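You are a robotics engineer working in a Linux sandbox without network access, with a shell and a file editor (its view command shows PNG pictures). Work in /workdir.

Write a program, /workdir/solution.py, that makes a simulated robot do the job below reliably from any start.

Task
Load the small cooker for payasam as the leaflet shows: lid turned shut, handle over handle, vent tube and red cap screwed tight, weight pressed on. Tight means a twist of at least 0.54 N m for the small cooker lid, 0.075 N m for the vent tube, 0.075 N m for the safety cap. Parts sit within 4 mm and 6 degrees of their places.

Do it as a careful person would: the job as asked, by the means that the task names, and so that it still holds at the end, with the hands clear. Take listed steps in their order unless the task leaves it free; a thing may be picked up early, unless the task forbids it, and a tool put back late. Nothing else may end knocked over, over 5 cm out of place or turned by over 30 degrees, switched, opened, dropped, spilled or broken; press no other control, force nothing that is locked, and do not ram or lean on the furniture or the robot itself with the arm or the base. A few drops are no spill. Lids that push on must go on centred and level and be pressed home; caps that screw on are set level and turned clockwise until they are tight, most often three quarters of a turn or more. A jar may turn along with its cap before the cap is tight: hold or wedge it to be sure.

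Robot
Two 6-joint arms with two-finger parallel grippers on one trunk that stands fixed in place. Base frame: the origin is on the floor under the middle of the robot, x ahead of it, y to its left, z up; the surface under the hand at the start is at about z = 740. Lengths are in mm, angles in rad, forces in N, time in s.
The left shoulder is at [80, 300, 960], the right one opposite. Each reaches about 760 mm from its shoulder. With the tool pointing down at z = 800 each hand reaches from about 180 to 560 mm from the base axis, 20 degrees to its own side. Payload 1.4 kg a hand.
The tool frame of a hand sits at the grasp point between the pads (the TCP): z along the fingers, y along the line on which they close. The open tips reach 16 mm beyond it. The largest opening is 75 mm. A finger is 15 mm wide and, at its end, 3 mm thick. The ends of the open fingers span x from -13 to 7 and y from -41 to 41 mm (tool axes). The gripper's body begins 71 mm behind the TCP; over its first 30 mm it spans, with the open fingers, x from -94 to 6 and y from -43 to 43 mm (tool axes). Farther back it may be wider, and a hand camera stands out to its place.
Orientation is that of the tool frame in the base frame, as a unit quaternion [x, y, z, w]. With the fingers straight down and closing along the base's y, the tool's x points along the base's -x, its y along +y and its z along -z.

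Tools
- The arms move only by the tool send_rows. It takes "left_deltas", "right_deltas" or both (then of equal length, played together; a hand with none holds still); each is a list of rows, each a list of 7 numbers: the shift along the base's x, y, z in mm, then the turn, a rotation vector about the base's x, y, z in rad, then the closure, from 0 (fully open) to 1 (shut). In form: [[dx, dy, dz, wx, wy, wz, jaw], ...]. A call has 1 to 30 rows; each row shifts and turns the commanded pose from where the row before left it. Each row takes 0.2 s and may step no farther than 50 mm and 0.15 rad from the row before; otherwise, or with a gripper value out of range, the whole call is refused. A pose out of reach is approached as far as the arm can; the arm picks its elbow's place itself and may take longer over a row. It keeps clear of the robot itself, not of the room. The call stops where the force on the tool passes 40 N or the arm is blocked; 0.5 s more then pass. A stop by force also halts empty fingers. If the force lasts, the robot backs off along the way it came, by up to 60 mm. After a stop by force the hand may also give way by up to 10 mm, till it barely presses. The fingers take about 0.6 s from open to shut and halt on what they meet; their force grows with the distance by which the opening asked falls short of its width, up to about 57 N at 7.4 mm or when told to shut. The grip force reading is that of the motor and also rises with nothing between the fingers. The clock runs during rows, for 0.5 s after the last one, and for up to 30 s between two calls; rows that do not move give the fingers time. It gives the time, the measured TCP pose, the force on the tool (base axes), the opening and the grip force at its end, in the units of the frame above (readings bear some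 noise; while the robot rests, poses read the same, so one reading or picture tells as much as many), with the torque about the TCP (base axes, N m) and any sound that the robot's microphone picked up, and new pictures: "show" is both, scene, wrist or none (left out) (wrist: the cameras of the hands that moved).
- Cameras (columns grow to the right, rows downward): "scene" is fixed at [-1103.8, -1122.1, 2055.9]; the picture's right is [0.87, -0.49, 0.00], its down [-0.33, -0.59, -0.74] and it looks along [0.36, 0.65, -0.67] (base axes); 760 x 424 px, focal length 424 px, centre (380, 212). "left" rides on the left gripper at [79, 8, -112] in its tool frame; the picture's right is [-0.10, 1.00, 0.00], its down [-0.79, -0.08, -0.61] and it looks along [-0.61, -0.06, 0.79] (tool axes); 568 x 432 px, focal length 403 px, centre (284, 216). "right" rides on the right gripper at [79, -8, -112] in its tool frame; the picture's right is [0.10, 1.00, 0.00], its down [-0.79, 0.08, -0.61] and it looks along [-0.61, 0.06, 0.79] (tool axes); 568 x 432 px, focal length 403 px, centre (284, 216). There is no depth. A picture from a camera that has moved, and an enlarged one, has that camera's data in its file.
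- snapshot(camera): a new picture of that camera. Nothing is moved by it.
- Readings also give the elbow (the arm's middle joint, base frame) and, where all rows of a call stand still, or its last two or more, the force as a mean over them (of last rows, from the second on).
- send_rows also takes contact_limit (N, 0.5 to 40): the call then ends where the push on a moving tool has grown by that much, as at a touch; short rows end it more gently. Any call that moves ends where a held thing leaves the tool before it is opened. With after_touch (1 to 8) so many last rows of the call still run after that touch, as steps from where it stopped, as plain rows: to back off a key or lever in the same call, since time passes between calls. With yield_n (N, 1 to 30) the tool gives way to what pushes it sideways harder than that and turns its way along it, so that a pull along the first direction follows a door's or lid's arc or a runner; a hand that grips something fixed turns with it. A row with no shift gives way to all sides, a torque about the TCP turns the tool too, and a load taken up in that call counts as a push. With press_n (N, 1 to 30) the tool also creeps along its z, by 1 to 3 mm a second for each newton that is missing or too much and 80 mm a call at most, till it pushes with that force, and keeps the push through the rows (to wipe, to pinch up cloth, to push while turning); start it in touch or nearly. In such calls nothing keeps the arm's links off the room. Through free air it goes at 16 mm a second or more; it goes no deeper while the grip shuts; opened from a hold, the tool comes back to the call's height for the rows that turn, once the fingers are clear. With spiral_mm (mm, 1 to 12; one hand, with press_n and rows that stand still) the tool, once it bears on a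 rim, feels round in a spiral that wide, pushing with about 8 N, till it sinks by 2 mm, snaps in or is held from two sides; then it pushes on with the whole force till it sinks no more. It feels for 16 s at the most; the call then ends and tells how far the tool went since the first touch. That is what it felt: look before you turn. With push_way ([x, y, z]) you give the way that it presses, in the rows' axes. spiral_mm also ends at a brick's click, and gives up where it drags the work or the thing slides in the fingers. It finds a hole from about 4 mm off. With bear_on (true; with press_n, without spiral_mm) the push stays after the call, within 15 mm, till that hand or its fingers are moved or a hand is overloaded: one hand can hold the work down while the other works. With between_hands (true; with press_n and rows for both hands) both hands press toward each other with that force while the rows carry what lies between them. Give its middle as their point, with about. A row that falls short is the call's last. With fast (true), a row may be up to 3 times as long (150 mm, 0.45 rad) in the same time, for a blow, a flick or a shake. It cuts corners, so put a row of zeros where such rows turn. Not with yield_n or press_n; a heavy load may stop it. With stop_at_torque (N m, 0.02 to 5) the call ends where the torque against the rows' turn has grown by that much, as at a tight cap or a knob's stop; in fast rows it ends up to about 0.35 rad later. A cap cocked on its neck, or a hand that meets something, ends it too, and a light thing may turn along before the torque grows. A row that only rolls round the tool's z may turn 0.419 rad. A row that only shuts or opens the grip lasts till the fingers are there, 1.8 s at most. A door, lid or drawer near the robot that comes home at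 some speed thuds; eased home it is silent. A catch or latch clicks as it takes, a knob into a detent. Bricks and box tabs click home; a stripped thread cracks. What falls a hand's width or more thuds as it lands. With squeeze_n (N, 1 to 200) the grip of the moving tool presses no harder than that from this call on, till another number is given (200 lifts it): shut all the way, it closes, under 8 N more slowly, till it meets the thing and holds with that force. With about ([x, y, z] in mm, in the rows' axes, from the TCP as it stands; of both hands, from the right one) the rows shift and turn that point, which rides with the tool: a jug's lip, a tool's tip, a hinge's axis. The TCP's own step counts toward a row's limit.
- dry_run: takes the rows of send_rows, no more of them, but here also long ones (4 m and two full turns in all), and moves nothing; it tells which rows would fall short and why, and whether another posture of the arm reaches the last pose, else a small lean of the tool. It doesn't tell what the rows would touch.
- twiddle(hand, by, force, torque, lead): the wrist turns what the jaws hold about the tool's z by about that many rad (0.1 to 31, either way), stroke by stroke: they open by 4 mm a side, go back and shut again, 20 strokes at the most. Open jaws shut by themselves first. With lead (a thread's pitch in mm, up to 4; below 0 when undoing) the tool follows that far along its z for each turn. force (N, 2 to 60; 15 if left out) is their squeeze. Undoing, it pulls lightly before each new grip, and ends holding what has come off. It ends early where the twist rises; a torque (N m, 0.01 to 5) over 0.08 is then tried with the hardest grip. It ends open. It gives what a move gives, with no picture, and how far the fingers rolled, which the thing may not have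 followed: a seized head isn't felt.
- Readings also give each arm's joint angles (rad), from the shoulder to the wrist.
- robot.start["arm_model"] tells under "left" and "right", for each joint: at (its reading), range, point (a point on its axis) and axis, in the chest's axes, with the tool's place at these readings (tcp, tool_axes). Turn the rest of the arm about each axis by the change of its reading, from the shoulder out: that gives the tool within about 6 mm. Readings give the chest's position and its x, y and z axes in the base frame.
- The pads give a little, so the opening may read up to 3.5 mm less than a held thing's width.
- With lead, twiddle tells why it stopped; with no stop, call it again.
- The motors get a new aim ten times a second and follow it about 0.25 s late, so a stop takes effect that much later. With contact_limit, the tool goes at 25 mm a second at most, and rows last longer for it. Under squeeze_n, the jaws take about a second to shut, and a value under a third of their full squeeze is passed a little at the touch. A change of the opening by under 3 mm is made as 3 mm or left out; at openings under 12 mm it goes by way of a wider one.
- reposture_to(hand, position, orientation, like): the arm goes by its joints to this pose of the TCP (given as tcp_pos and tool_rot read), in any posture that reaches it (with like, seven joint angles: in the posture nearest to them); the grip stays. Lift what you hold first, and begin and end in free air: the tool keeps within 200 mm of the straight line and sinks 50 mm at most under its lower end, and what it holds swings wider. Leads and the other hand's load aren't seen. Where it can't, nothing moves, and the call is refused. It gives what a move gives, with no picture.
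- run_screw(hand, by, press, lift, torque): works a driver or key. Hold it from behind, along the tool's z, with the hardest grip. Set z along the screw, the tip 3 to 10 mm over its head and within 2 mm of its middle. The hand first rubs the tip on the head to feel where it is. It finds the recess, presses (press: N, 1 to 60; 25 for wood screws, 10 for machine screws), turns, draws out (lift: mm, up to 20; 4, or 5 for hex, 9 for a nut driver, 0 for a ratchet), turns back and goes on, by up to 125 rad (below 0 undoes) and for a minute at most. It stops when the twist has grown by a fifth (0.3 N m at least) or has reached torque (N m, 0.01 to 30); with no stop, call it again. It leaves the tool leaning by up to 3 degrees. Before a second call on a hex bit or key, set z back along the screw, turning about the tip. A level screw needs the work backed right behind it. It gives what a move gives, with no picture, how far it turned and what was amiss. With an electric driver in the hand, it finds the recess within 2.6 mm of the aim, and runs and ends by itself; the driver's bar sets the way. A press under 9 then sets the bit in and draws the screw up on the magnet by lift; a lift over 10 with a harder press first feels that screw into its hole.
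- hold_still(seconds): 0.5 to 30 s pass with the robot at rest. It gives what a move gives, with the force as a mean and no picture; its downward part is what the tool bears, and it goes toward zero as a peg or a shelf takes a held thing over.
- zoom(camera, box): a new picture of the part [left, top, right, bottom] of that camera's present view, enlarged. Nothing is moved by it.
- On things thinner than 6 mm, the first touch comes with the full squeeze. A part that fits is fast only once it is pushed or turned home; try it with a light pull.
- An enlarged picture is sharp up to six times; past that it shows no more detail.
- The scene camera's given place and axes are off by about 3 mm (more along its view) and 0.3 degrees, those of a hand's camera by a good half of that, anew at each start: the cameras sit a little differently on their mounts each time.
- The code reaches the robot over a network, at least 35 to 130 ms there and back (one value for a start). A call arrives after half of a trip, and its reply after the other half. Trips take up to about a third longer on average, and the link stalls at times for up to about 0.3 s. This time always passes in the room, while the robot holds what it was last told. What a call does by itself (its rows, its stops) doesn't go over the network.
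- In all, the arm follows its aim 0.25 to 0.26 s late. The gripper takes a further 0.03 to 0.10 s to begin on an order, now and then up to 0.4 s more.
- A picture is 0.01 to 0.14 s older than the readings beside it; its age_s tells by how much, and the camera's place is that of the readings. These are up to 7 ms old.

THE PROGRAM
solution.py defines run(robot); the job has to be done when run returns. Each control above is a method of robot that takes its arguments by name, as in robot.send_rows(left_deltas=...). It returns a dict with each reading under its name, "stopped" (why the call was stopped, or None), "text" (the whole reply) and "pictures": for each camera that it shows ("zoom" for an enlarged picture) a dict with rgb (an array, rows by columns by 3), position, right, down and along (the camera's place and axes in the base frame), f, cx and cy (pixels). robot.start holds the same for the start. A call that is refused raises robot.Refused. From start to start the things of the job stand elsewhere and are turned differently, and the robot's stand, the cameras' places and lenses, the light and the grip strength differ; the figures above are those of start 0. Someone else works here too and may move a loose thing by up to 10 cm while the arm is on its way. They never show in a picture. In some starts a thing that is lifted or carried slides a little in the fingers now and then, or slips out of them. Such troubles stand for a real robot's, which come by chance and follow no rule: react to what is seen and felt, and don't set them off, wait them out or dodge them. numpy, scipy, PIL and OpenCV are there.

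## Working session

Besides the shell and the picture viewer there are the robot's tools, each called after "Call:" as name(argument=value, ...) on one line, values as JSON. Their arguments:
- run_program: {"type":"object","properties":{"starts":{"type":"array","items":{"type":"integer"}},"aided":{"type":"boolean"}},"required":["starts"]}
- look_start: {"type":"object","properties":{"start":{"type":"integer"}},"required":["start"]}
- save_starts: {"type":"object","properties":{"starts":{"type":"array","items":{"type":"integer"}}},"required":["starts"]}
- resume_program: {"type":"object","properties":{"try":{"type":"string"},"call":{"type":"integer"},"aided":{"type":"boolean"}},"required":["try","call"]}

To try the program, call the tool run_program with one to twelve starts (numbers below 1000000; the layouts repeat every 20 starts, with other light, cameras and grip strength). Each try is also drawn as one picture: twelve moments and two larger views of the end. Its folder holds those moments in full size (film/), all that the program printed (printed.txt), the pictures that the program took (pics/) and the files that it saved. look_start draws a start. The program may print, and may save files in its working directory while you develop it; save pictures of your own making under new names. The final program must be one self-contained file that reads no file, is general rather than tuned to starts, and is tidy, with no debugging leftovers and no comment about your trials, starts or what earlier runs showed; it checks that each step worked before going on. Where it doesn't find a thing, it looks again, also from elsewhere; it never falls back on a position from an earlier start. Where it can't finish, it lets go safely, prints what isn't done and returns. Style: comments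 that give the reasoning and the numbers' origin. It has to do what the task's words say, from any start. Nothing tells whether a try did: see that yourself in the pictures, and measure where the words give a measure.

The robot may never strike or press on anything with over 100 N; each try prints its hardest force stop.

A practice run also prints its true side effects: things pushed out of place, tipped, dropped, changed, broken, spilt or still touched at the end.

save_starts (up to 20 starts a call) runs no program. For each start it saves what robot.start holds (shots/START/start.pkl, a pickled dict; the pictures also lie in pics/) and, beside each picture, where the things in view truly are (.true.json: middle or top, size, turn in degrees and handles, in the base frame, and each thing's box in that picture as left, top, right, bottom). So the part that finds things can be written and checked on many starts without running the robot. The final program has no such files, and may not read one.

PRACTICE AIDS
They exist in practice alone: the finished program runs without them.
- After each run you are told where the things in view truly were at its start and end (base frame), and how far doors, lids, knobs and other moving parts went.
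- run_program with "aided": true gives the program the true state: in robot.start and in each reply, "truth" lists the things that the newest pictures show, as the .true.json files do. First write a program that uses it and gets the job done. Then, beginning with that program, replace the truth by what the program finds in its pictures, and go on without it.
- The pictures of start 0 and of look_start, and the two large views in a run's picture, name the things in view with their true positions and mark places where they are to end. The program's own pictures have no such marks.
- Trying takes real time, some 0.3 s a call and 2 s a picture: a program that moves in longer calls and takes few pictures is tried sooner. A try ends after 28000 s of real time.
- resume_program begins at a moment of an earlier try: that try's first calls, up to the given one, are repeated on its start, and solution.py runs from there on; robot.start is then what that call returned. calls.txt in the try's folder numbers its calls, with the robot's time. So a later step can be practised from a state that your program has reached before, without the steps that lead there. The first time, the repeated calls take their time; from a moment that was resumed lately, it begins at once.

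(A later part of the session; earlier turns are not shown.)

```bash
cd /workdir && cat src/70_handling.py
```

```text
# ---------------------------------------------------------------- grasps

HOVER = 45.0       # from this far above a grasp the camera sees the part and the fingers touch nothing
FINGERTIP = 16.4
EMPTY = 0.4        # empty fingers shut to 0.0; the thinnest wall reads 0.8 or more


class Grasp:
    """A way to hold a part: the tool's pose G in the part's frame, and the width that the fingers close on.

    The hand may come askew by a turn about the place it grips; closing, it brings the part round.
    """

    def __init__(self, G, width, spare=21.0, squeeze=200, cost=0.0, skew=(0, 0, 0)):
        self.G, self.width, self.opening, self.squeeze, self.cost = G, width, width + spare, squeeze, cost
        self.approach = turned(G, skew, apply(G, UP * 12))


def tilted(tilt, point, beyond):
    """The tool, tilted about its closing axis (degrees), with its fingertips that far beyond a point."""
    return pose(Ry(-tilt * DEG) @ DOWN, point) @ at(0.5, 0, beyond - FINGERTIP)


def pinches(radius, top, depth, width, tilts, leans=(0,), **options):
    """Grasps on a round wall from either side, with the fingers' lowest corner depth below its top."""
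    grasps = []
    for tilt, lean, side in zip(*grid_of(tilts, leans, (1, -1))):
        R = Ry(-tilt * DEG) @ DOWN
        finger = hand_balls(width)[:, :3] @ R.T
        x, _, z = finger[finger[:, 2].argmin()]
        grasps.append(Grasp(pose(R, (3 - x, side * radius, top - depth - z)), width, cost=(tilt + 3 * lean) / 200,
                            skew=(side * lean * DEG, 0, 0), **options))
    return grasps


def handle_grasps(places, height):
    """Grasps across a handle. Those with the camera facing the pot come first."""
    return [Grasp(pose(Rz(turn), (x, 0, height)) @ tilted(tilt, (0, 0, 0), 5.5), 30.0, cost=abs(tilt) / 100 + 0.2 * (turn == 0))
            for x, turn, tilt in zip(*grid_of(places, (0, np.pi), (-30, -15, 0, 10, 20, 30, 42)))]


def top_grasps(part, tips, tilts):
    """Grasps on a small part from above, with the fingertips that high over its underside."""
    return [Grasp(tilted(tilt, (0, 0, tips + 6), 6 - 0.05 * tilt), 2 * part.radius, 16, 20, tilt / 60) for tilt in tilts]


def side_grasps(part, height):
    """Grasps on a lying small part: across it at a height along its axis, or on its two ends."""
    grasps = []
    for beyond, skew in zip(*grid_of((7.4, 4.0, 1.5), (0, 15, -15, 28, -28))):
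        options = dict(spare=14 + 0.5 * abs(skew), squeeze=25, cost=abs(skew) / 40 + ((7.4 - beyond) / 8) ** 2)
        grasps += [Grasp(tilted(angle * side, (0, 0, height), beyond), 2 * part.radius, skew=(skew * DEG, 0, 0), **options)
                   for angle, side in zip(*grid_of(np.arange(45, 136, 7.5), (1, -1)))]
        for side in (1, -1):
            G = pose(Rx(side * np.pi / 2), UP * part.height / 2) @ tilted(0, (0, 0, 0), beyond)
            grasps.append(Grasp(G, part.height, skew=(0, skew * DEG, 0), **options))
    return grasps


class Plan:
    """Which hand takes a part with which grasp, and the tool's poses at the pick and at the place."""

    def __init__(self, part, hand, grasp, pick, place, good):
        self.part, self.hand, self.grasp, self.pick, self.place, self.good = part, hand, grasp, pick, place, good
        self.G = grasp.G  # how the part really hangs in the fingers, once that has been seen

    @property
    def load(self):
        return apply(inv(self.G), self.part.corners)


def best_descent(hand, poses, rise, things, opening, need=0.5, ample=8.0, costs=0.0):
    """The best of the tool poses to come straight down to from rise above, and how good it is."""
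    good = np.full(len(poses), -np.inf)
    sensible = (poses[:, 2, 2] < -0.6) & (np.abs(poses[:, 2, 1]) < 0.45)
    if sensible.any():
        ways = np.stack([raised(poses[sensible], height) for height in np.linspace(0, rise, 2 + int(rise / 60))], 1)
        good[sensible] = merit(hand, ways, things, need, ample, opening=opening)
    good = good - costs
    return poses[good.argmax()], good.max()


def lower(hand, goal):
    """Comes down gently on goal unless something is in the way, and gives how far from it the tool ends.

    It goes in stages, each of which corrects the one before while the joints keep their sense of turning.
    Their friction can pass for a touch of 10 N, so such a stop is followed by a firmer try.
    """
    for height, step in (22, 8), (10, 4), (4, 3), (0, 2):
        stage = raised(goal, height)
        if hand.tool[2, 3] > stage[2, 3] + 3 or height == 0:
            if hand.move(stage, step, contact_limit=10) and hand.move(stage, step, contact_limit=18):
                break
            if hand.tool[2, 3] > stage[2, 3] + 5:
                break
    return norm(gap(hand.tool, goal)[0])


# ---------------------------------------------------------------- picking and placing

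class Handler:
    """Takes parts up and sets them down."""

    def __init__(self, table):
        self.table, self.rig = table, table.rig
        self.held = None       # the plan whose part is in the hand
        self.failed = []       # tool poses at which a grasp has failed

    def plan(self, part, grasps, targets, rise=HOVER, need=0.5, riders=()):
        """The best plan to take a part to one of its target poses, or None.

        targets(hand, grasp) gives a stack of poses for the part and their costs; without it the part
        stays where it is. The hand comes down from rise above and keeps need mm off all other things.
        """
        things, picks, best = self.table.things(part, *riders), [], None
        own = [thing.body for thing in (part, *riders)] if part.handled else []
        for hand in self.rig.hands:
            for grasp in grasps:
                poses = part.T @ (at()[None] if part.handled else SPIN) @ grasp.approach
                costs = grasp.cost + sum(0.5 * (np.abs((poses - T)[:, :3] * [20, 20, 20, 1]).max((1, 2)) < 8) for T in self.failed)
                if part.small:  # the fingers have to close level with the table
                    costs = costs + 4 * np.abs(poses[:, 2, 1])
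                descent = (HOVER, things + own, grasp.opening, 0.5) if targets else (rise, things, grasp.opening, need)
                picks.append((*best_descent(hand, poses, *descent, 4 if part.small else 8, costs), hand, grasp))
        for pick, good, hand, grasp in sorted(picks, key=lambda option: -option[1]):
            if good == -np.inf or (best and good + 2 <= best.good):
                break
            if not targets:
                return Plan(part, hand, grasp, pick, pick, good)
            poses, costs = targets(hand, grasp)
            place, also = best_descent(hand, poses @ grasp.G, rise, things, grasp.width + 8, need, need + 10, costs)
            if good + 2 * also > (best.good if best else -np.inf):
                best = Plan(part, hand, grasp, pick, place, good + 2 * also)
        return best

    def reach_for(self, plan):
        """Goes to the grasp and closes the fingers. It comes down only when two looks in a row agree."""
        hand, part = plan.hand, plan.part
        self.table.park(self.rig.other(hand))
        hand.open_to(plan.grasp.opening)
        self.failed.append(plan.pick)
        self.table.go(hand, raised(plan.pick, HOVER))
        relative, last = inv(part.T) @ plan.pick, None
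        for _ in range(4):
            if not self.table.measure(part, hand.look(), 6.0 if last is None else 3.0):
                break
            plan.pick = part.T @ relative
            if last is not None and norm(plan.pick[:3, 3] - last) < 2.0:
                return self.close_on(plan)
            last = plan.pick[:3, 3]
            hand.move(raised(plan.pick, 24), 10)
            hand.settle(raised(plan.pick, 24), 1.0, 2)
        raise Trouble(f"the {part.name} is not where it was")

    def close_on(self, plan):
        hand, part, grasp = plan.hand, plan.part, plan.grasp
        if lower(hand, plan.pick) > 4:
            raise Trouble(f"the fingers met something beside the {part.name}")
        if not max(EMPTY, grasp.width - 5) < hand.grip(grasp.squeeze) < grasp.width + 4:
            raise Trouble(f"the fingers did not close on the {part.name} as they should")
        self.failed = self.failed[:-1]

    def fetch(self, plan):
        self.reach_for(plan)
        self.held, self.table.carried = plan, plan.part
        plan.hand.move(raised(plan.pick, HOVER), 8)
        self.check_grip()
        if not plan.part.small:
            self.regard(plan.hand.look())

    def check_grip(self):
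        if self.held.hand.width < max(EMPTY, self.held.grasp.width - 6):
            raise Trouble(f"the {self.held.part.name} slipped out of the fingers")

    def regard(self, view):
        """Notes how the held part hangs: it droops from a pinch, and may have slid."""
        plan, part = self.held, self.held.part
        shifts, turns = ((1.5, 1.5, 1.5), (3, 3, 0)) if part.small else ((3, 3, 2), (5, 5, 3))
        shape = (lambda eye: np.concatenate([part.shape(eye), HOLES])) if part.face == "holed" else part.shape
        for wider in (1, 2.5):
            found = fit(shape, [view], view.tool @ inv(plan.G), wider * np.array(shifts), wider * np.array(turns),
                        apply(view.tool, UP * 12), grain=0.25 if part.small else 0.5)
            if borne_out(found):
                part.T, plan.G = found.T, inv(found.T) @ view.tool
                return
        raise Trouble(f"the {part.name} does not hang in the fingers as it should")

    def carry(self, hand, goal):
        """Takes a hand, with the part that it may hold, to a tool pose. A pan has to stay level on the way."""
        if self.held is None:
            return self.table.go(hand, goal)
        part = self.held.part
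        self.table.go(hand, goal, [part], self.held.load, self.held.G[2, :3] if part.face in ("yellow", "brown") else None)
        self.check_grip()

    def peek(self, hand, near):
        """Measures the cooker from a posture like the tool pose near, so that the arm errs alike in both.

        Right over the cooker the camera would look past it. So the hand stands back and aside
        until the cooker shows beside the fingers and their load.
        """
        table, cooker, load = self.table, self.table.cooker, self.held.load if self.held else None
        view = View(hand, hand.whole)  # only its geometry is used
        free = view.free.copy()
        if self.held:
            ahead = load[apply(inv(hand.mount), load)[:, 2] > 20]
            cv2.fillPoly(free, [cv2.convexHull(np.round(view.project(apply(view.tool, ahead))).astype(np.int32))], 0)
        back, side, up, yaw = grid_of(np.arange(0, 201, 40.0), np.arange(-150, 151, 50.0), (0, 45, 90), np.arange(-60, 61, 20) * DEG)
        facing = bearing(near[:3, :3] @ hand.mount[:3, 2])
        poses = pose(Rz(yaw) @ near[:3, :3], near[:3, 3] + np.stack([-back, side, up], 1) @ Rz(facing).T)
        rim = apply(cooker.T, ring(87, COOKER_RIM, 12)[:, 0])
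        share = sample(free, view.project(apply(view.tool @ inv(poses), rim))).mean(1)
        change = np.abs(hand.joints_for(poses) - hand.joints_for(near))[:, :5].sum(1)
        good = 3 * np.minimum(share, 0.8) - 0.4 * change - norm(poses[:, :3, 3] - near[:3, 3]) / 500
        best = np.argsort(-good)[:200]
        good = good[best] + 0.5 * merit(hand, poses[best, None], table.things(table.carried), 12, 25, load=load)
        if good.max() == -np.inf:
            raise Trouble("the hand finds no place to look at the cooker from")
        self.carry(hand, poses[best[good.argmax()]])
        view = hand.look()
        if self.held:
            self.regard(view)
        if not table.measure(cooker, view):
            raise Trouble("the cooker is not where it was")

    def set_down(self, goal, slack=8.5):
        """Lowers the held part to a tool pose and lets go."""
        hand, part, grasp = self.held.hand, self.held.part, self.held.grasp
        short = lower(hand, raised(goal, -1.0))
        self.check_grip()
        if short > slack:
            raise Trouble(f"the {part.name} met something on its way down")
        self.release(goal @ inv(grasp.G))

    def release(self, T):
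        """Lets go of the held part, which then stands at the pose T."""
        hand, part = self.held.hand, self.held.part
        hand.open_to(hand.width + (16 if part.small or part.handled else 6))
        part.T, self.held, self.table.carried = T, None, None

    def rise(self, hand, height=HOVER):
        hand.move(raised(hand.tool, 15), 4)
        hand.move(raised(hand.tool, height - 15), 12)

    def free_spot(self, hand, part):
        """A level place with room round it that the hand can reach, and how good it is, in mm.

        It lies as nearly as may be 370 mm from the shoulder that is nearest to the cooker: there that arm is most agile.
        """
        table, places = self.table, MAP[::5, ::5].reshape(-1, 3)
        places = places[(np.abs(table.off_trays(places)) > part.radius + 20) & (inside(table.top, places) > part.radius + 30)]
        places = places + UP * table.floor(places)[:, None]
        others = table.things(part, *table.furniture) + FIXTURES[1:]
        room = np.min([distance(thing.solids, thing.T, places + UP * z) for thing in others for z in (10, 95)], 0) - part.radius
        own = SHOULDER[hand.side]
        away = places - (own if part.handled else min(SHOULDER.values(), key=lambda point: norm(point - table.cooker.place)))
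        good = (np.minimum(room, 110) - 1000 * (room < 15) - np.abs(norm(away[:, :2]) - 370) - 0.1 * np.abs(away[:, 1])
                - 3 * np.maximum(norm((places - own)[:, :2]) - 500, 0))
        return places[good.argmax()], good.max()

    def shift(self, plan):
        """Carries out a plan that ends on the table."""
        if plan is None:
            raise Trouble("no hand can take the part where it lies")
        part = plan.part
        self.fetch(plan)
        self.carry(plan.hand, raised(plan.place, HOVER))
        self.set_down(plan.place)
        if part.small and part.T[2, 2] > 0.9:
            part.T = pose(p=[*part.place[:2], self.table.floor(part.place)])
        self.rise(plan.hand)

    def bring_closer(self, part, grasps, yaw=None):
        """Sets a part that lies awkwardly down again at a better place, turned toward yaw if that is given."""
        targets, others = {}, self.table.things(part, *self.table.furniture) + FIXTURES[1:]
        for hand in self.rig.hands:
            spot, good = self.free_spot(hand, part)
            poses = pose(p=spot) @ SPIN
            room = np.min([distance(thing.solids, thing.T, apply(poses, part.corners)).min(1) for thing in others], 0)
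            turn = 0 if yaw is None else np.abs(wrap(bearing(poses[:, :3, 0]) - yaw))
            targets[hand] = poses, np.where(room > 10, 0.5 * turn + (110 - good) / 200, np.inf)
        self.shift(self.plan(part, grasps, lambda hand, grasp: targets[hand]))

    def stand_up(self, part, height):
        """Turns a lying part upright, or failing that lays it down so that it can be stood up next.

        The hand can tilt by some 45 degrees, once at the pick and once at the place. The part may be
        let go leaning by up to 20 degrees: it would topple only beyond 40.
        """
        spots = {hand: self.free_spot(hand, part)[0] for hand in self.rig.hands}
        leans = np.array([0, 7, 14, 20])

        def upright(hand, grasp):
            side = np.sign(grasp.G[0, 2])
            leaning = [turned(at(), [0, side * lean * DEG, 0], np.array([side * part.radius, 0, 0])) for lean in leans]
            return np.concatenate([pose(p=spots[hand]) @ SPIN @ T for T in leaning]), np.repeat(leans / 60, len(SPIN))

        grasps = side_grasps(part, height)
        square = [grasp for grasp in grasps if grasp.width < part.height and grasp.cost < 0.6 and grasp.G[2, 2] < -0.3]
        plan = self.plan(part, square, upright, 30)
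        if plan is None:
            now, spot = part.T, spots[min(self.rig.hands, key=lambda hand: norm(part.place - SHOULDER[hand.side]))]
            poses, costs = [], []
            for yaw in np.arange(0, 360, 40) * DEG:
                part.T = pose(Rz(yaw) @ Ry(np.pi / 2), spot + UP * part.radius) @ at(z=-part.height / 2)
                then = self.plan(part, square, upright, 30)
                poses.extend(part.T @ SPIN)
                costs.extend([-0.3 * then.good if then else 3.0] * len(SPIN))
            part.T, poses = now, np.array(poses)
            plan = self.plan(part, grasps, lambda hand, grasp: (poses, 1 + np.array(costs) + 4 * np.abs((poses @ grasp.G)[:, 2, 1])), 30)
        self.shift(plan)

    def let_go(self):
        """After trouble: puts back what is still held, and takes the hands up and away."""
        plan = self.held
        if plan and plan.hand.width > EMPTY:
            self.clear_off(plan.hand)
            self.carry(plan.hand, raised(plan.pick, HOVER))
            self.set_down(plan.pick, slack=HOVER)
        if plan:
            plan.part.T = plan.pick @ inv(plan.grasp.G)
        self.held = self.table.carried = None
        for hand in self.rig.hands:
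            if hand.jaw == 1:
                hand.open_to(hand.width + 8)
            self.clear_off(hand)

    def clear_off(self, hand):
        """Lifts a hand straight up until it is free of everything."""
        way = raised(hand.tool, np.arange(0, 180, 8.0)[:, None])
        way = way[:1 + int(np.cumprod(hand.margin(way[1:]) > 0).sum())]
        free = clearance(hand, way, self.table.things(self.table.carried), load=self.held.load if self.held else None) > 20
        hand.follow(way[1:free.argmax() + 1 if free.any() else None])
```

```bash
cd /workdir && cat src/80_steps.py
```

```text
# ---------------------------------------------------------------- the job

class Layer:
    """How a round part goes into or onto the cooker.

    seat is the height of its underside there, over the cooker's, and within how far off its axis it may
    be left. The gripper's body fits into the pot only if the hand leans inward, and the part with it,
    by lean degrees. wall is where it is pinched: radius, top, depth and thickness. From there its far
    side droops by up to droop mm.
    """

    def __init__(self, seat, within, lean=0, wall=None, droop=0, drift=0):
        self.seat, self.within, self.lean, self.wall, self.drift = seat, within, lean, wall, drift
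        self.rise = max(30, COOKER_RIM + 15 + droop - seat)

    def grasps(self, tilts, leans=(0,), **options):
        if self.wall:
            return pinches(*self.wall, tilts, leans, **options)
        return [Grasp(tilted(tilt, (0, 0, 20), 7), 19.0, cost=tilt / 200, **options) for tilt in tilts]  # by the knob


PAN_WALL = (53.3, 36, 10.5, 3)
LAYERS = {"grid": Layer(4, 1.8, 13, (58.5, 18, 7.5, 3), 15, 5), "dal pan": Layer(16, 1.8, 9, PAN_WALL, 5, 9),
          "jaggery pan": Layer(47, 2.5, 3, PAN_WALL, 5), "pan cover": Layer(76.5, 2.5),
          "gasket": Layer(GASKET_SEAT, 2.5, 0, (77.5, 10.5, 5.5, 13), 20)}
LID_SEAT = 112.0
HANDLE_WAY = 140 * DEG  # the cooker's handle points between the arms, where the left one can bring the lid


class Post:
    """What a small part goes onto: its place x along the lid, and the heights of its tip and of the part's seat.

    shape is that of the post, with its origin at the seat. waist is where the part is held when it lies.
    """

    def __init__(self, x, tip, seat, shape, waist):
        self.x, self.tip, self.seat, self.shape, self.waist = x, tip, seat, shape, waist


STUD = lathe([(10.3, 0), (10.3, 0.5), (4, 0.51), (4, 9)], [(10.3, 0.5), (4, 9)])
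SPOUT = lathe([(7, 0), (4, 0.01), (4, 12), (2.7, 14)], [(7, 0), (2.7, 14), (1.3, 14)])
POSTS = {"vent tube": Post(0, STUD_TOP, 41, STUD, 9), "red cap": Post(OUTER_STUD, STUD_TOP, 41, STUD, 8),
         "weight": Post(0, 73, 59, SPOUT, 14)}
TIPS = 2.5               # the fingertips end this high over a small part's underside
FULL_THREAD = 1150 * DEG  # 4 mm of thread at a pitch of 1.25 mm


def strain(places):
    """How far the arms have to stretch to a cooker at the places. The right one needs more in hand, for the screws."""
    return np.maximum(norm((places - SHOULDER["left"])[..., :2]) - 100, norm((places - SHOULDER["right"])[..., :2]))


class Job:
    """The steps of the job. Each can be begun again after trouble, and returns only when it sees its work done."""

    def __init__(self, robot):
        self.rig = Rig(robot)
        self.table = Table(self.rig)
        self.handler = Handler(self.table)
        self.cooker, *self.layers, self.lid, self.vent, self.cap, self.weight = self.table.parts

    # ------------------------------------------------------------ the cooker's place

    def station(self):
        """The best place that the cooker can slide to between the trays."""
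        table, cooker = self.table, self.cooker
        places = cooker.place + np.stack(grid_of(np.arange(-250, 101, 5.0), np.arange(-150, 151, 5.0), 0), 1)
        way = cooker.place + (places - cooker.place) * np.linspace(0.2, 1, 5)[:, None, None]
        others = table.things(cooker, *table.loaded, *table.furniture)
        room = np.min([table.off_trays(way)] + [distance(thing.solids, thing.T, way + UP * 10) - 10 for thing in others], (0, 1))
        # The pot's radius is 78 mm. It stays wholly on the table, its handle clear of the robot.
        free = (room > min(88, table.off_trays(cooker.place))) & (inside(table.top, places) > 80) & (places[:, 0] > 335)
        places = np.vstack([places[free], cooker.place])
        return places[(strain(places) + 0.15 * norm(places - cooker.place)).argmin()]

    def draw_near(self):
        """Slides the cooker by its handle to where both arms can work on it, and gives a view of it there."""
        table, handler, cooker = self.table, self.handler, self.cooker
        for _ in range(4):
            view = table.locate(cooker)
            goal = pose(Rz(HANDLE_WAY), self.station())
            turned_well = self.lid in table.loaded or abs(wrap(cooker.yaw - HANDLE_WAY)) < 15 * DEG
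            if turned_well and strain(cooker.place) < max(410, strain(goal[:3, 3]) + 30) and cooker.place[0] > 310:
                return view
            way = line(pose(Rz(cooker.yaw), cooker.place), goal, 8.0, 0.04)
            others = table.things(cooker, *table.loaded)

            def ends(hand, grasp):
                """As far along the way as this hand and grasp get."""
                count = int(np.cumprod(merit(hand, (way @ grasp.G)[:, None], others, 5, opening=grasp.opening) > -np.inf).sum())
                return way[max(count, 1) - 1][None], 3 * (1 - count / len(way)) if count else np.inf

            plan = handler.plan(cooker, handle_grasps((115, 140, 165), 102 if self.lid in table.loaded else 92), ends, riders=table.loaded)
            if plan is None:
                raise Trouble("no hand can take the cooker's handle")
            end = plan.place @ inv(plan.grasp.G)
            handler.reach_for(plan)
            start = pose(Rz(cooker.yaw), cooker.place)
            stopped = plan.hand.follow(line(start, end, 8.0, 0.04) @ inv(start) @ plan.hand.tool)
            table.put(cooker, plan.hand.tool @ inv(plan.pick) @ start)
            table.put(cooker, pose(Rz(cooker.yaw), [*cooker.place[:2], TABLE]))
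            plan.hand.open_to(plan.grasp.opening)
            handler.rise(plan.hand)
            if stopped:
                raise Trouble("the cooker would not slide")
        raise Trouble("the cooker does not come to a good place")

    # ------------------------------------------------------------ grid, pans, cover and gasket

    def aim(self, part):
        """Where a layer's underside belongs. It nests in the layer below, so it goes halfway to that one's axis."""
        aim = self.cooker.place + UP * LAYERS[part.name].seat
        index = self.layers.index(part)
        return aim + (0.5 * (self.layers[index - 1].place - aim) * [1, 1, 0] if 0 < index < 4 else 0)

    def put_in(self, part):
        """Takes a layer from the table to its seat."""
        handler, layer = self.handler, LAYERS[part.name]

        def seats(hand, grasp):
            side = np.sign(grasp.G[1, 3])
            return pose(p=self.aim(part)) @ SPIN @ turned(at(), [side * layer.lean * DEG, 0, 0], np.array([0, -side * 50.0, 0])), 0.0

        plan = handler.plan(part, layer.grasps((0, 10, 15, 20, 25, 30)), seats, layer.rise, need=-1)
        if plan is None:
            return handler.bring_closer(part, layer.grasps((0, 15, 30, 38, 45)))
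        hand = plan.hand
        handler.fetch(plan)
        handler.peek(hand, raised(plan.place, layer.rise))
        # The part droops from the pinch. It is let go as its low edge touches, and then falls flat.
        hanging = plan.place @ inv(plan.G)
        slope = hanging[:3, 2] * [1, 1, 0]
        lands = hanging[:3, 3] + layer.drift * slope - UP * (part.radius - 6) * norm(slope)
        goal = shifted(plan.place, self.aim(part) - lands)
        handler.carry(hand, raised(goal, layer.rise))
        hand.settle(raised(goal, layer.rise), 1.0, 2)
        handler.set_down(goal)
        part.T = pose(p=self.aim(part))
        handler.rise(hand, layer.rise + 10)

    def inspect(self, part, view):
        """Notes a layer's pose in a view into the cooker, and tells whether it is there at all."""
        guess = pose(p=self.cooker.place + UP * LAYERS[part.name].seat)
        top = UP * part.circles[0][1]
        found = fit(part.shape, [view], guess, (4, 4, 2), (2, 2, 0), apply(guess, top), hidden_by([self.cooker]))
        there = borne_out(found) and (not part.face or face_of(view, apply(found.T, top - UP * 6)) == part.face)
        if there and part is self.table.gasket:
            lugs = fit(lugs_shape, [view], self.cooker.T, (3, 3, 0.3), (0, 0, 1), hidden=hidden_by([Thing("gasket", part.solids, found.T)]))
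            self.table.put(self.cooker, pose(Rz(self.cooker.yaw), [*lugs.place[:2], TABLE]))
        if there:
            part.T = found.T
        return there

    def nudge(self, part):
        """Slides a layer that sits off its place there, holding it lightly.

        The hand does not get down to the grid's wall, so the grid is dragged with the shut fingers' tips.
        """
        handler, layer = self.handler, LAYERS[part.name]
        way = (self.aim(part) - part.place) * [1, 1, 0]
        if part.face == "holed":
            grasps = [Grasp(tilted(tilt, (x, 0, 11), 0), 0, 0, cost=abs(x) / 100) for x, tilt in zip(*grid_of((-30, -15, 0, 15, 30), (10, 18, 26)))]
        else:
            grasps = layer.grasps((0, 15, 25), (0, 6, 12, 18), spare=10, squeeze=10)
        plan = handler.plan(part, grasps, None, layer.rise, need=-1)
        if plan is None:
            raise Trouble(f"the {part.name} sits off its place and no hand can get at it")
        hand, relative = plan.hand, plan.pick[:3, 3] - self.cooker.place
        self.table.park(self.rig.other(hand))
        hand.open_to(plan.grasp.opening)
        handler.peek(hand, raised(plan.pick, layer.rise))
        plan.pick = pose(plan.pick[:3, :3], self.cooker.place + relative)
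        handler.carry(hand, raised(plan.pick, layer.rise))
        hand.settle(raised(plan.pick, layer.rise), 1.0, 2)
        if plan.grasp.width:
            handler.failed.append(plan.pick)
            handler.close_on(plan)
        else:
            lower(hand, plan.pick)
            hand.sink(3)  # about 6 N
        hand.settle(shifted(hand.tool, way), 0.6, 4)
        if plan.grasp.width:
            hand.open_to(hand.width + 7)
        handler.rise(hand, layer.rise + 10)

    def load(self, part):
        """Gets a layer into its place. The longer that takes, the nearer to the task's 4 mm it is let be."""
        nudges = 0
        for _ in range(8):
            if not self.inspect(part, self.draw_near()):
                self.table.locate(part)
                self.put_in(part)
                continue
            off = norm((part.place - self.aim(part))[:2])
            level = angle_between(part.T[:3, 2], UP) < 3 * DEG
            if level and off < min(3.5, LAYERS[part.name].within + 0.5 * nudges):
                self.table.loaded.append(part)
                return
            self.nudge(part)
            nudges += 1
        raise Trouble(f"the {part.name} does not come to sit right")

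    # ------------------------------------------------------------ the lid

    def lid_seat(self, turn):
        return pose(Rz(self.cooker.yaw + turn), self.cooker.place + UP * LID_SEAT)

    def see_lid(self):
        """Looks whether the lid lies on the cooker, and if so notes how both are turned. Tells whether it is seated."""
        table, cooker, lid = self.table, self.cooker, self.lid
        view, was_on = table.look_over(cooker), lid in table.loaded
        for _ in range(2):
            guess = lid.T if was_on else self.lid_seat(ARROW)
            found = fit(lid.shape, [view], guess, (5, 5, 4), (3, 3, 5), apply(guess, UP * LID_EDGE))
            if borne_out(found, handle=True) or not was_on:
                break
            view = table.locate(lid)
        if not borne_out(found, handle=True):
            table.loaded = [part for part in table.loaded if part is not lid]
            return False
        if not was_on:
            table.loaded.append(lid)
        seated = angle_between(found.T[:3, 2], UP) < 1.8 * DEG and found.place[2] < TABLE + LID_SEAT + 3
        if seated:
            # The lid's skirt centres it on the cooker, of which only the handle still shows.
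            table.put(cooker, pose(Rz(cooker.yaw), [*found.place[:2], TABLE]))
            handle = fit(lambda eye: handle_outline(eye, 90, 85, 100), [view], cooker.T, (0.5, 0.5, 1), (0, 0, 6),
                         hidden=hidden_by([Thing("lid", lid.solids, found.T)]))
            if handle.support > FOUND and handle.count > 15:
                table.put(cooker, pose(Rz(bearing(handle.T[:3, 0])), cooker.place))
        lid.T = self.lid_seat(bearing(found.T[:3, 0]) - cooker.yaw) if seated else found.T
        return seated

    def put_lid_on(self):
        """Sets the lid on level with its arrow over the cooker's handle, where its lugs pass the cooker's."""
        table, handler, lid = self.table, self.handler, self.lid
        if lid not in table.loaded:
            self.draw_near()
            table.locate(lid)
        plan = handler.plan(lid, handle_grasps((112, 125), 10), lambda hand, grasp: (self.lid_seat(ARROW)[None], 0.0), 40)
        if plan is None:
            return handler.bring_closer(lid, handle_grasps((112, 135), 10), HANDLE_WAY + ARROW)
        table.loaded = [part for part in table.loaded if part is not lid]
        handler.fetch(plan)
        handler.peek(plan.hand, raised(plan.place, 60))
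        goal = self.lid_seat(ARROW) @ plan.G
        handler.carry(plan.hand, raised(goal, 35))
        plan.hand.settle(raised(goal, 35), 1.0, 2)
        handler.set_down(goal, 14)
        lid.T = self.lid_seat(ARROW)
        handler.rise(plan.hand)

    def swing_lid(self):
        """Pushes the lid's handle most of the way round. Loose fingers can't tilt the lid, as a grip could."""
        table, handler, lid = self.table, self.handler, self.lid
        end = self.lid_seat(4 * DEG)
        plan = handler.plan(lid, handle_grasps((140, 160), 13), lambda hand, grasp: (end[None], 0.0))
        if plan is None:
            raise Trouble("no hand can reach the lid's handle")
        hand = plan.hand
        table.park(self.rig.other(hand))
        hand.open_to(plan.grasp.opening)
        table.go(hand, raised(plan.pick, HOVER))
        if not table.measure(lid, hand.look()) or lower(hand, lid.T @ plan.grasp.G) > 4:
            raise Trouble("the fingers don't get round the lid's handle")
        hand.open_to(34)
        hand.follow(line(lid.T, self.lid_seat(4 * DEG), turn=0.025) @ plan.grasp.G)
        lid.T = self.lid_seat(6 * DEG)
        hand.open_to(plan.grasp.opening)
        handler.rise(hand)

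    def tighten_lid(self):
        """Squeezes the two handles into line, and then the lid against its stop. Tells whether it met that.

        For the second squeeze the fingers lean by 12 degrees, so that one bears on the lid's handle alone and
        the other on the cooker's. 10 N at 125 mm from the axis is a twist of 1.25 N m, twice what is asked.
        """
        table, handler, cooker, lid = self.table, self.handler, self.cooker, self.lid
        apart, hinge = wrap(lid.yaw - cooker.yaw), np.array([125, 0, 107.0])
        grasps = [Grasp(pose(Rz(turn), hinge) @ tilted(tilt, (0, 0, 0), 22), 30, 45, cost=abs(tilt - 10) / 60 + 0.2 * (turn == 0))
                  for turn, tilt in zip(*grid_of((0, np.pi), (-20, -5, 10, 25)))]
        leaning = turned(at(), [12 * DEG, 0, 0], hinge)
        both = Part("handles", cooker.solids, cooker.shape, cooker.circles)
        both.T = pose(Rz(cooker.yaw + apart / 2), cooker.place)
        plan = handler.plan(both, grasps, lambda hand, grasp: ((both.T @ leaning)[None], 0.0), 60, riders=[cooker, *table.loaded])
        if plan is None:
            raise Trouble("no hand can reach round both handles")
        hand = plan.hand
        table.park(self.rig.other(hand))
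        hand.open_to(FULL_OPENING)
        table.go(hand, raised(plan.pick, 65))
        if not table.measure(lid, hand.look()):
            raise Trouble("the cooker is not where it was")
        between = pose(Rz(cooker.yaw + apart / 2), cooker.place)
        if lower(hand, between @ plan.grasp.G) > 5:
            raise Trouble("the fingers don't get round both handles")
        in_line = hand.grip(16)
        hand.open_to(54)
        hand.move(between @ leaning @ plan.grasp.G, 5)
        hand.settle(between @ leaning @ plan.grasp.G, 1.0, 2)
        at_stop = hand.grip(10)
        hand.open_to(56)
        hand.move(between @ plan.grasp.G, 5)
        table.put(cooker, between)
        lid.T = self.lid_seat(0)
        handler.rise(hand, 70)
        # The handles are 30 mm wide. Slanted across both they measure 37 mm, or 32 if the lid slid on.
        return in_line < 34 and 34 < at_stop < 41

    def close_lid(self):
        tight = False
        for _ in range(10):
            seated = self.see_lid()
            apart = abs(wrap(self.lid.yaw - self.cooker.yaw))
            if seated and tight and apart < 3 * DEG:
                return
            if not seated:
                self.put_lid_on()
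            elif apart > 13 * DEG:
                self.swing_lid()
            tight = seated and apart <= 13 * DEG and self.tighten_lid()
        raise Trouble("the lid does not turn shut")

    # ------------------------------------------------------------ vent tube, cap and weight

    def seat(self, part):
        post = POSTS[part.name]
        return apply(self.lid.T, [post.x, 0, post.seat])

    def sweep(self, hand, part, grasp):
        """The longest run of tool poses, 5 degrees apart and clockwise, that hold a part on its post with a grasp."""
        seat = self.seat(part)
        poses = pose(Rz(bearing(seat - SHOULDER[hand.side]) - np.arange(-130, 131, 5) * DEG), seat) @ grasp.G
        good = (hand.margin(raised(poses, 5)) > 0.07) & (clearance(hand, poses, self.table.things(part), 38) > -1.5)
        run = max((k[good[k]] for k in np.split(np.arange(len(good)), np.nonzero(~good)[0])), key=len)
        # It has to begin where the hand can come down from above.
        return poses[run[np.cumsum(hand.margin(raised(poses[run], HOVER)) > 0.04) > 0]]

    def on_post(self, part, view):
        """The fit of a small part on its post, or None."""
        guess = pose(p=self.seat(part) + UP * 3)
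        close = view.hand.zoom(apply(guess, UP * part.height / 2), 32)
        found = fit(part.shape, [close], guess, (1.5, 1.5, 4), (3, 3, 0), grain=0.25)
        return found if borne_out(found) else None

    def slip_on(self, part):
        """Takes an upright part and slips it over its post. Gives the plan by which it is still held, or None."""
        table, handler, post = self.table, self.handler, POSTS[part.name]

        def starts(hand, grasp):
            """A screw is set on with the wrist wound back. The tool is tilted only where it would not reach otherwise."""
            poses = self.sweep(hand, part, grasp)
            to_go = np.arange(len(poses), 0, -1) * 5 * DEG
            if len(poses) < 12:
                return at()[None], np.inf
            return poses @ inv(grasp.G), 0.0 if part is self.weight else 0.3 * np.maximum(220 * DEG - to_go, 0)

        plan = handler.plan(part, top_grasps(part, TIPS, (0, 10, 20, 30)), starts, need=-2)
        if plan is None:
            return handler.bring_closer(part, top_grasps(part, TIPS, (0, 15, 30, 42)))
        hand, hover = plan.hand, UP * (post.tip - post.seat + 2.5 * part.radius)  # from there the post's tip shows
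        yaw = (plan.place @ inv(plan.grasp.G))[:3, :3]
        handler.fetch(plan)
        handler.carry(hand, shifted(plan.place, hover))
        for _ in range(4):
            hand.settle(pose(yaw, self.seat(part) + hover) @ plan.grasp.G, 1.0, 2)
            if not table.measure(self.lid, hand.look()):
                raise Trouble("the cooker is not where it was")
            close = hand.zoom(self.seat(part) + 0.75 * hover, 32)
            handler.regard(close)
            found = fit(post.shape, [close], pose(p=self.seat(part)), (2, 2, 0.3), hidden=hidden_by([part]), grain=0.25)
            if not borne_out(found):
                raise Trouble(f"the place for the {part.name} does not show")
            upright = swing(part.T[:3, 2], UP) @ part.T[:3, :3]
            over = pose(upright, found.place + UP * (post.tip - post.seat + 2)) @ plan.G
            # The hole leaves 1 mm of play and lets the part sink 5 mm; failing that, it is sought round about.
            for offset in (np.zeros(3), *(1.5 * heading(np.arange(3) * 2.1 + _))):
                lower(hand, shifted(over, offset))
                hand.settle(shifted(over, offset), 0.6, 3)
                hand.sink(7)
                if hand.tool[2, 3] < over[2, 3] - 4.6:
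                    handler.check_grip()
                    return plan
                hand.sink(-10)
        raise Trouble(f"the {part.name} does not find its place")

    def bring(self, part):
        """Gets a small part from wherever it lies onto its post. Gives the plan by which it is still held."""
        for _ in range(6):
            self.table.locate(part)
            if part.T[2, 2] < 0.9:
                self.handler.stand_up(part, POSTS[part.name].waist)
                continue
            plan = self.slip_on(part)
            if plan:
                return plan
        raise Trouble(f"the {part.name} can't be brought to its place")

    def twist(self, hand, part, angle):
        """Turns the hand clockwise about the part's post, lets go and rolls back."""
        start, count = hand.tool, int(angle / (8 * DEG)) + 1
        way = [turned(start, -UP * angle * k / count, self.seat(part)) for k in range(1, count + 1)]
        hand.follow([*way, way[-1]], stop_at_torque=0.45)
        torque = hand.read("ft_torque")[2]
        hand.open_to(2 * part.radius + 18)
        done = int(norm(gap(start, hand.tool)[1]) / angle * count) if angle < np.pi else count
        hand.follow([*way[:done][::-2], start, start])
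        return torque

    def screw_on(self, part):
        """Screws the vent tube or the cap on, stroke by stroke.

        Held with 8 N, the part slips in the fingers once it is tight. Then a short stroke with a hard grip
        has to turn the whole cooker along, which takes about 0.25 N m: three times the twist that is asked.
        """
        table, handler, lid = self.table, self.handler, self.lid
        found, wound = self.on_post(part, self.draw_near()), 0.0
        if found and found.place[2] < self.seat(part)[2] + 6.5:
            options = [(hand, grasp) for hand in self.rig.hands for grasp in top_grasps(part, TIPS, (0, 10, 20, 30))]
            hand, grasp = max(options, key=lambda option: len(self.sweep(option[0], part, option[1])) - 30 * option[1].cost)
            table.park(self.rig.other(hand))
            hand.open_to(2 * part.radius + 18)
            part.T = found.T
            table.go(hand, raised(self.sweep(hand, part, grasp)[0], HOVER))
            if not table.measure(lid, hand.look()) or lower(hand, raised(self.sweep(hand, part, grasp)[0], 2)) > 4:
                raise Trouble(f"the fingers don't get round the {part.name}")
        else:
            plan = self.bring(part)
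            hand, grasp = plan.hand, plan.grasp
            way = self.sweep(hand, part, grasp)
            wound = min(40, len(way) - 1 - np.abs(way - hand.tool)[:, :3, :3].sum((1, 2)).argmin()) * 5 * DEG
            hand.sink(2)
            handler.held, table.carried = None, None
            self.twist(hand, part, wound)
            hand.sink(-2)
        tested = None
        for _ in range(24):
            view = hand.look()
            if not table.measure(lid, view):
                raise Trouble("the cooker is not where it was")
            found = self.on_post(part, view)
            if found is None:
                raise Trouble(f"the {part.name} is no longer on its stud")
            part.T, height = pose(p=self.seat(part)), found.place[2] - self.seat(part)[2]
            if tested is not None and wrap(tested - lid.yaw) > 10 * DEG and height < 2.5:
                table.loaded.append(part)
                return handler.rise(hand, 60)
            test = tested is None and wound > FULL_THREAD
            way = raised(self.sweep(hand, part, grasp), np.clip(height, 0, 4))
            hand.settle(way[0], 0.8, 3)
            if abs(hand.grip(200 if test else 8) - 2 * part.radius) > 4:
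                raise Trouble(f"the fingers did not close on the {part.name} as they should")
            angle = 30 * DEG if test else min(200, 5 * len(way) - 5) * DEG
            tested, wound = lid.yaw if test else None, wound + angle
            self.twist(hand, part, angle)
        raise Trouble(f"the {part.name} does not get tight")

    def press_on(self, part):
        """Presses the weight onto the vent tube. Such a fit takes up to 25 N."""
        table, handler = self.table, self.handler
        self.draw_near()
        hand = self.bring(part).hand
        hand.grip()
        hand.send(hand.rest(12), press_n=30, push_way=[0, 0, -1])
        hand.send(hand.rest(2))
        handler.release(pose(p=self.seat(part)))
        view = hand.look()
        table.measure(self.lid, view)
        self.on_post(part, view)
        handler.rise(hand, 60)
```

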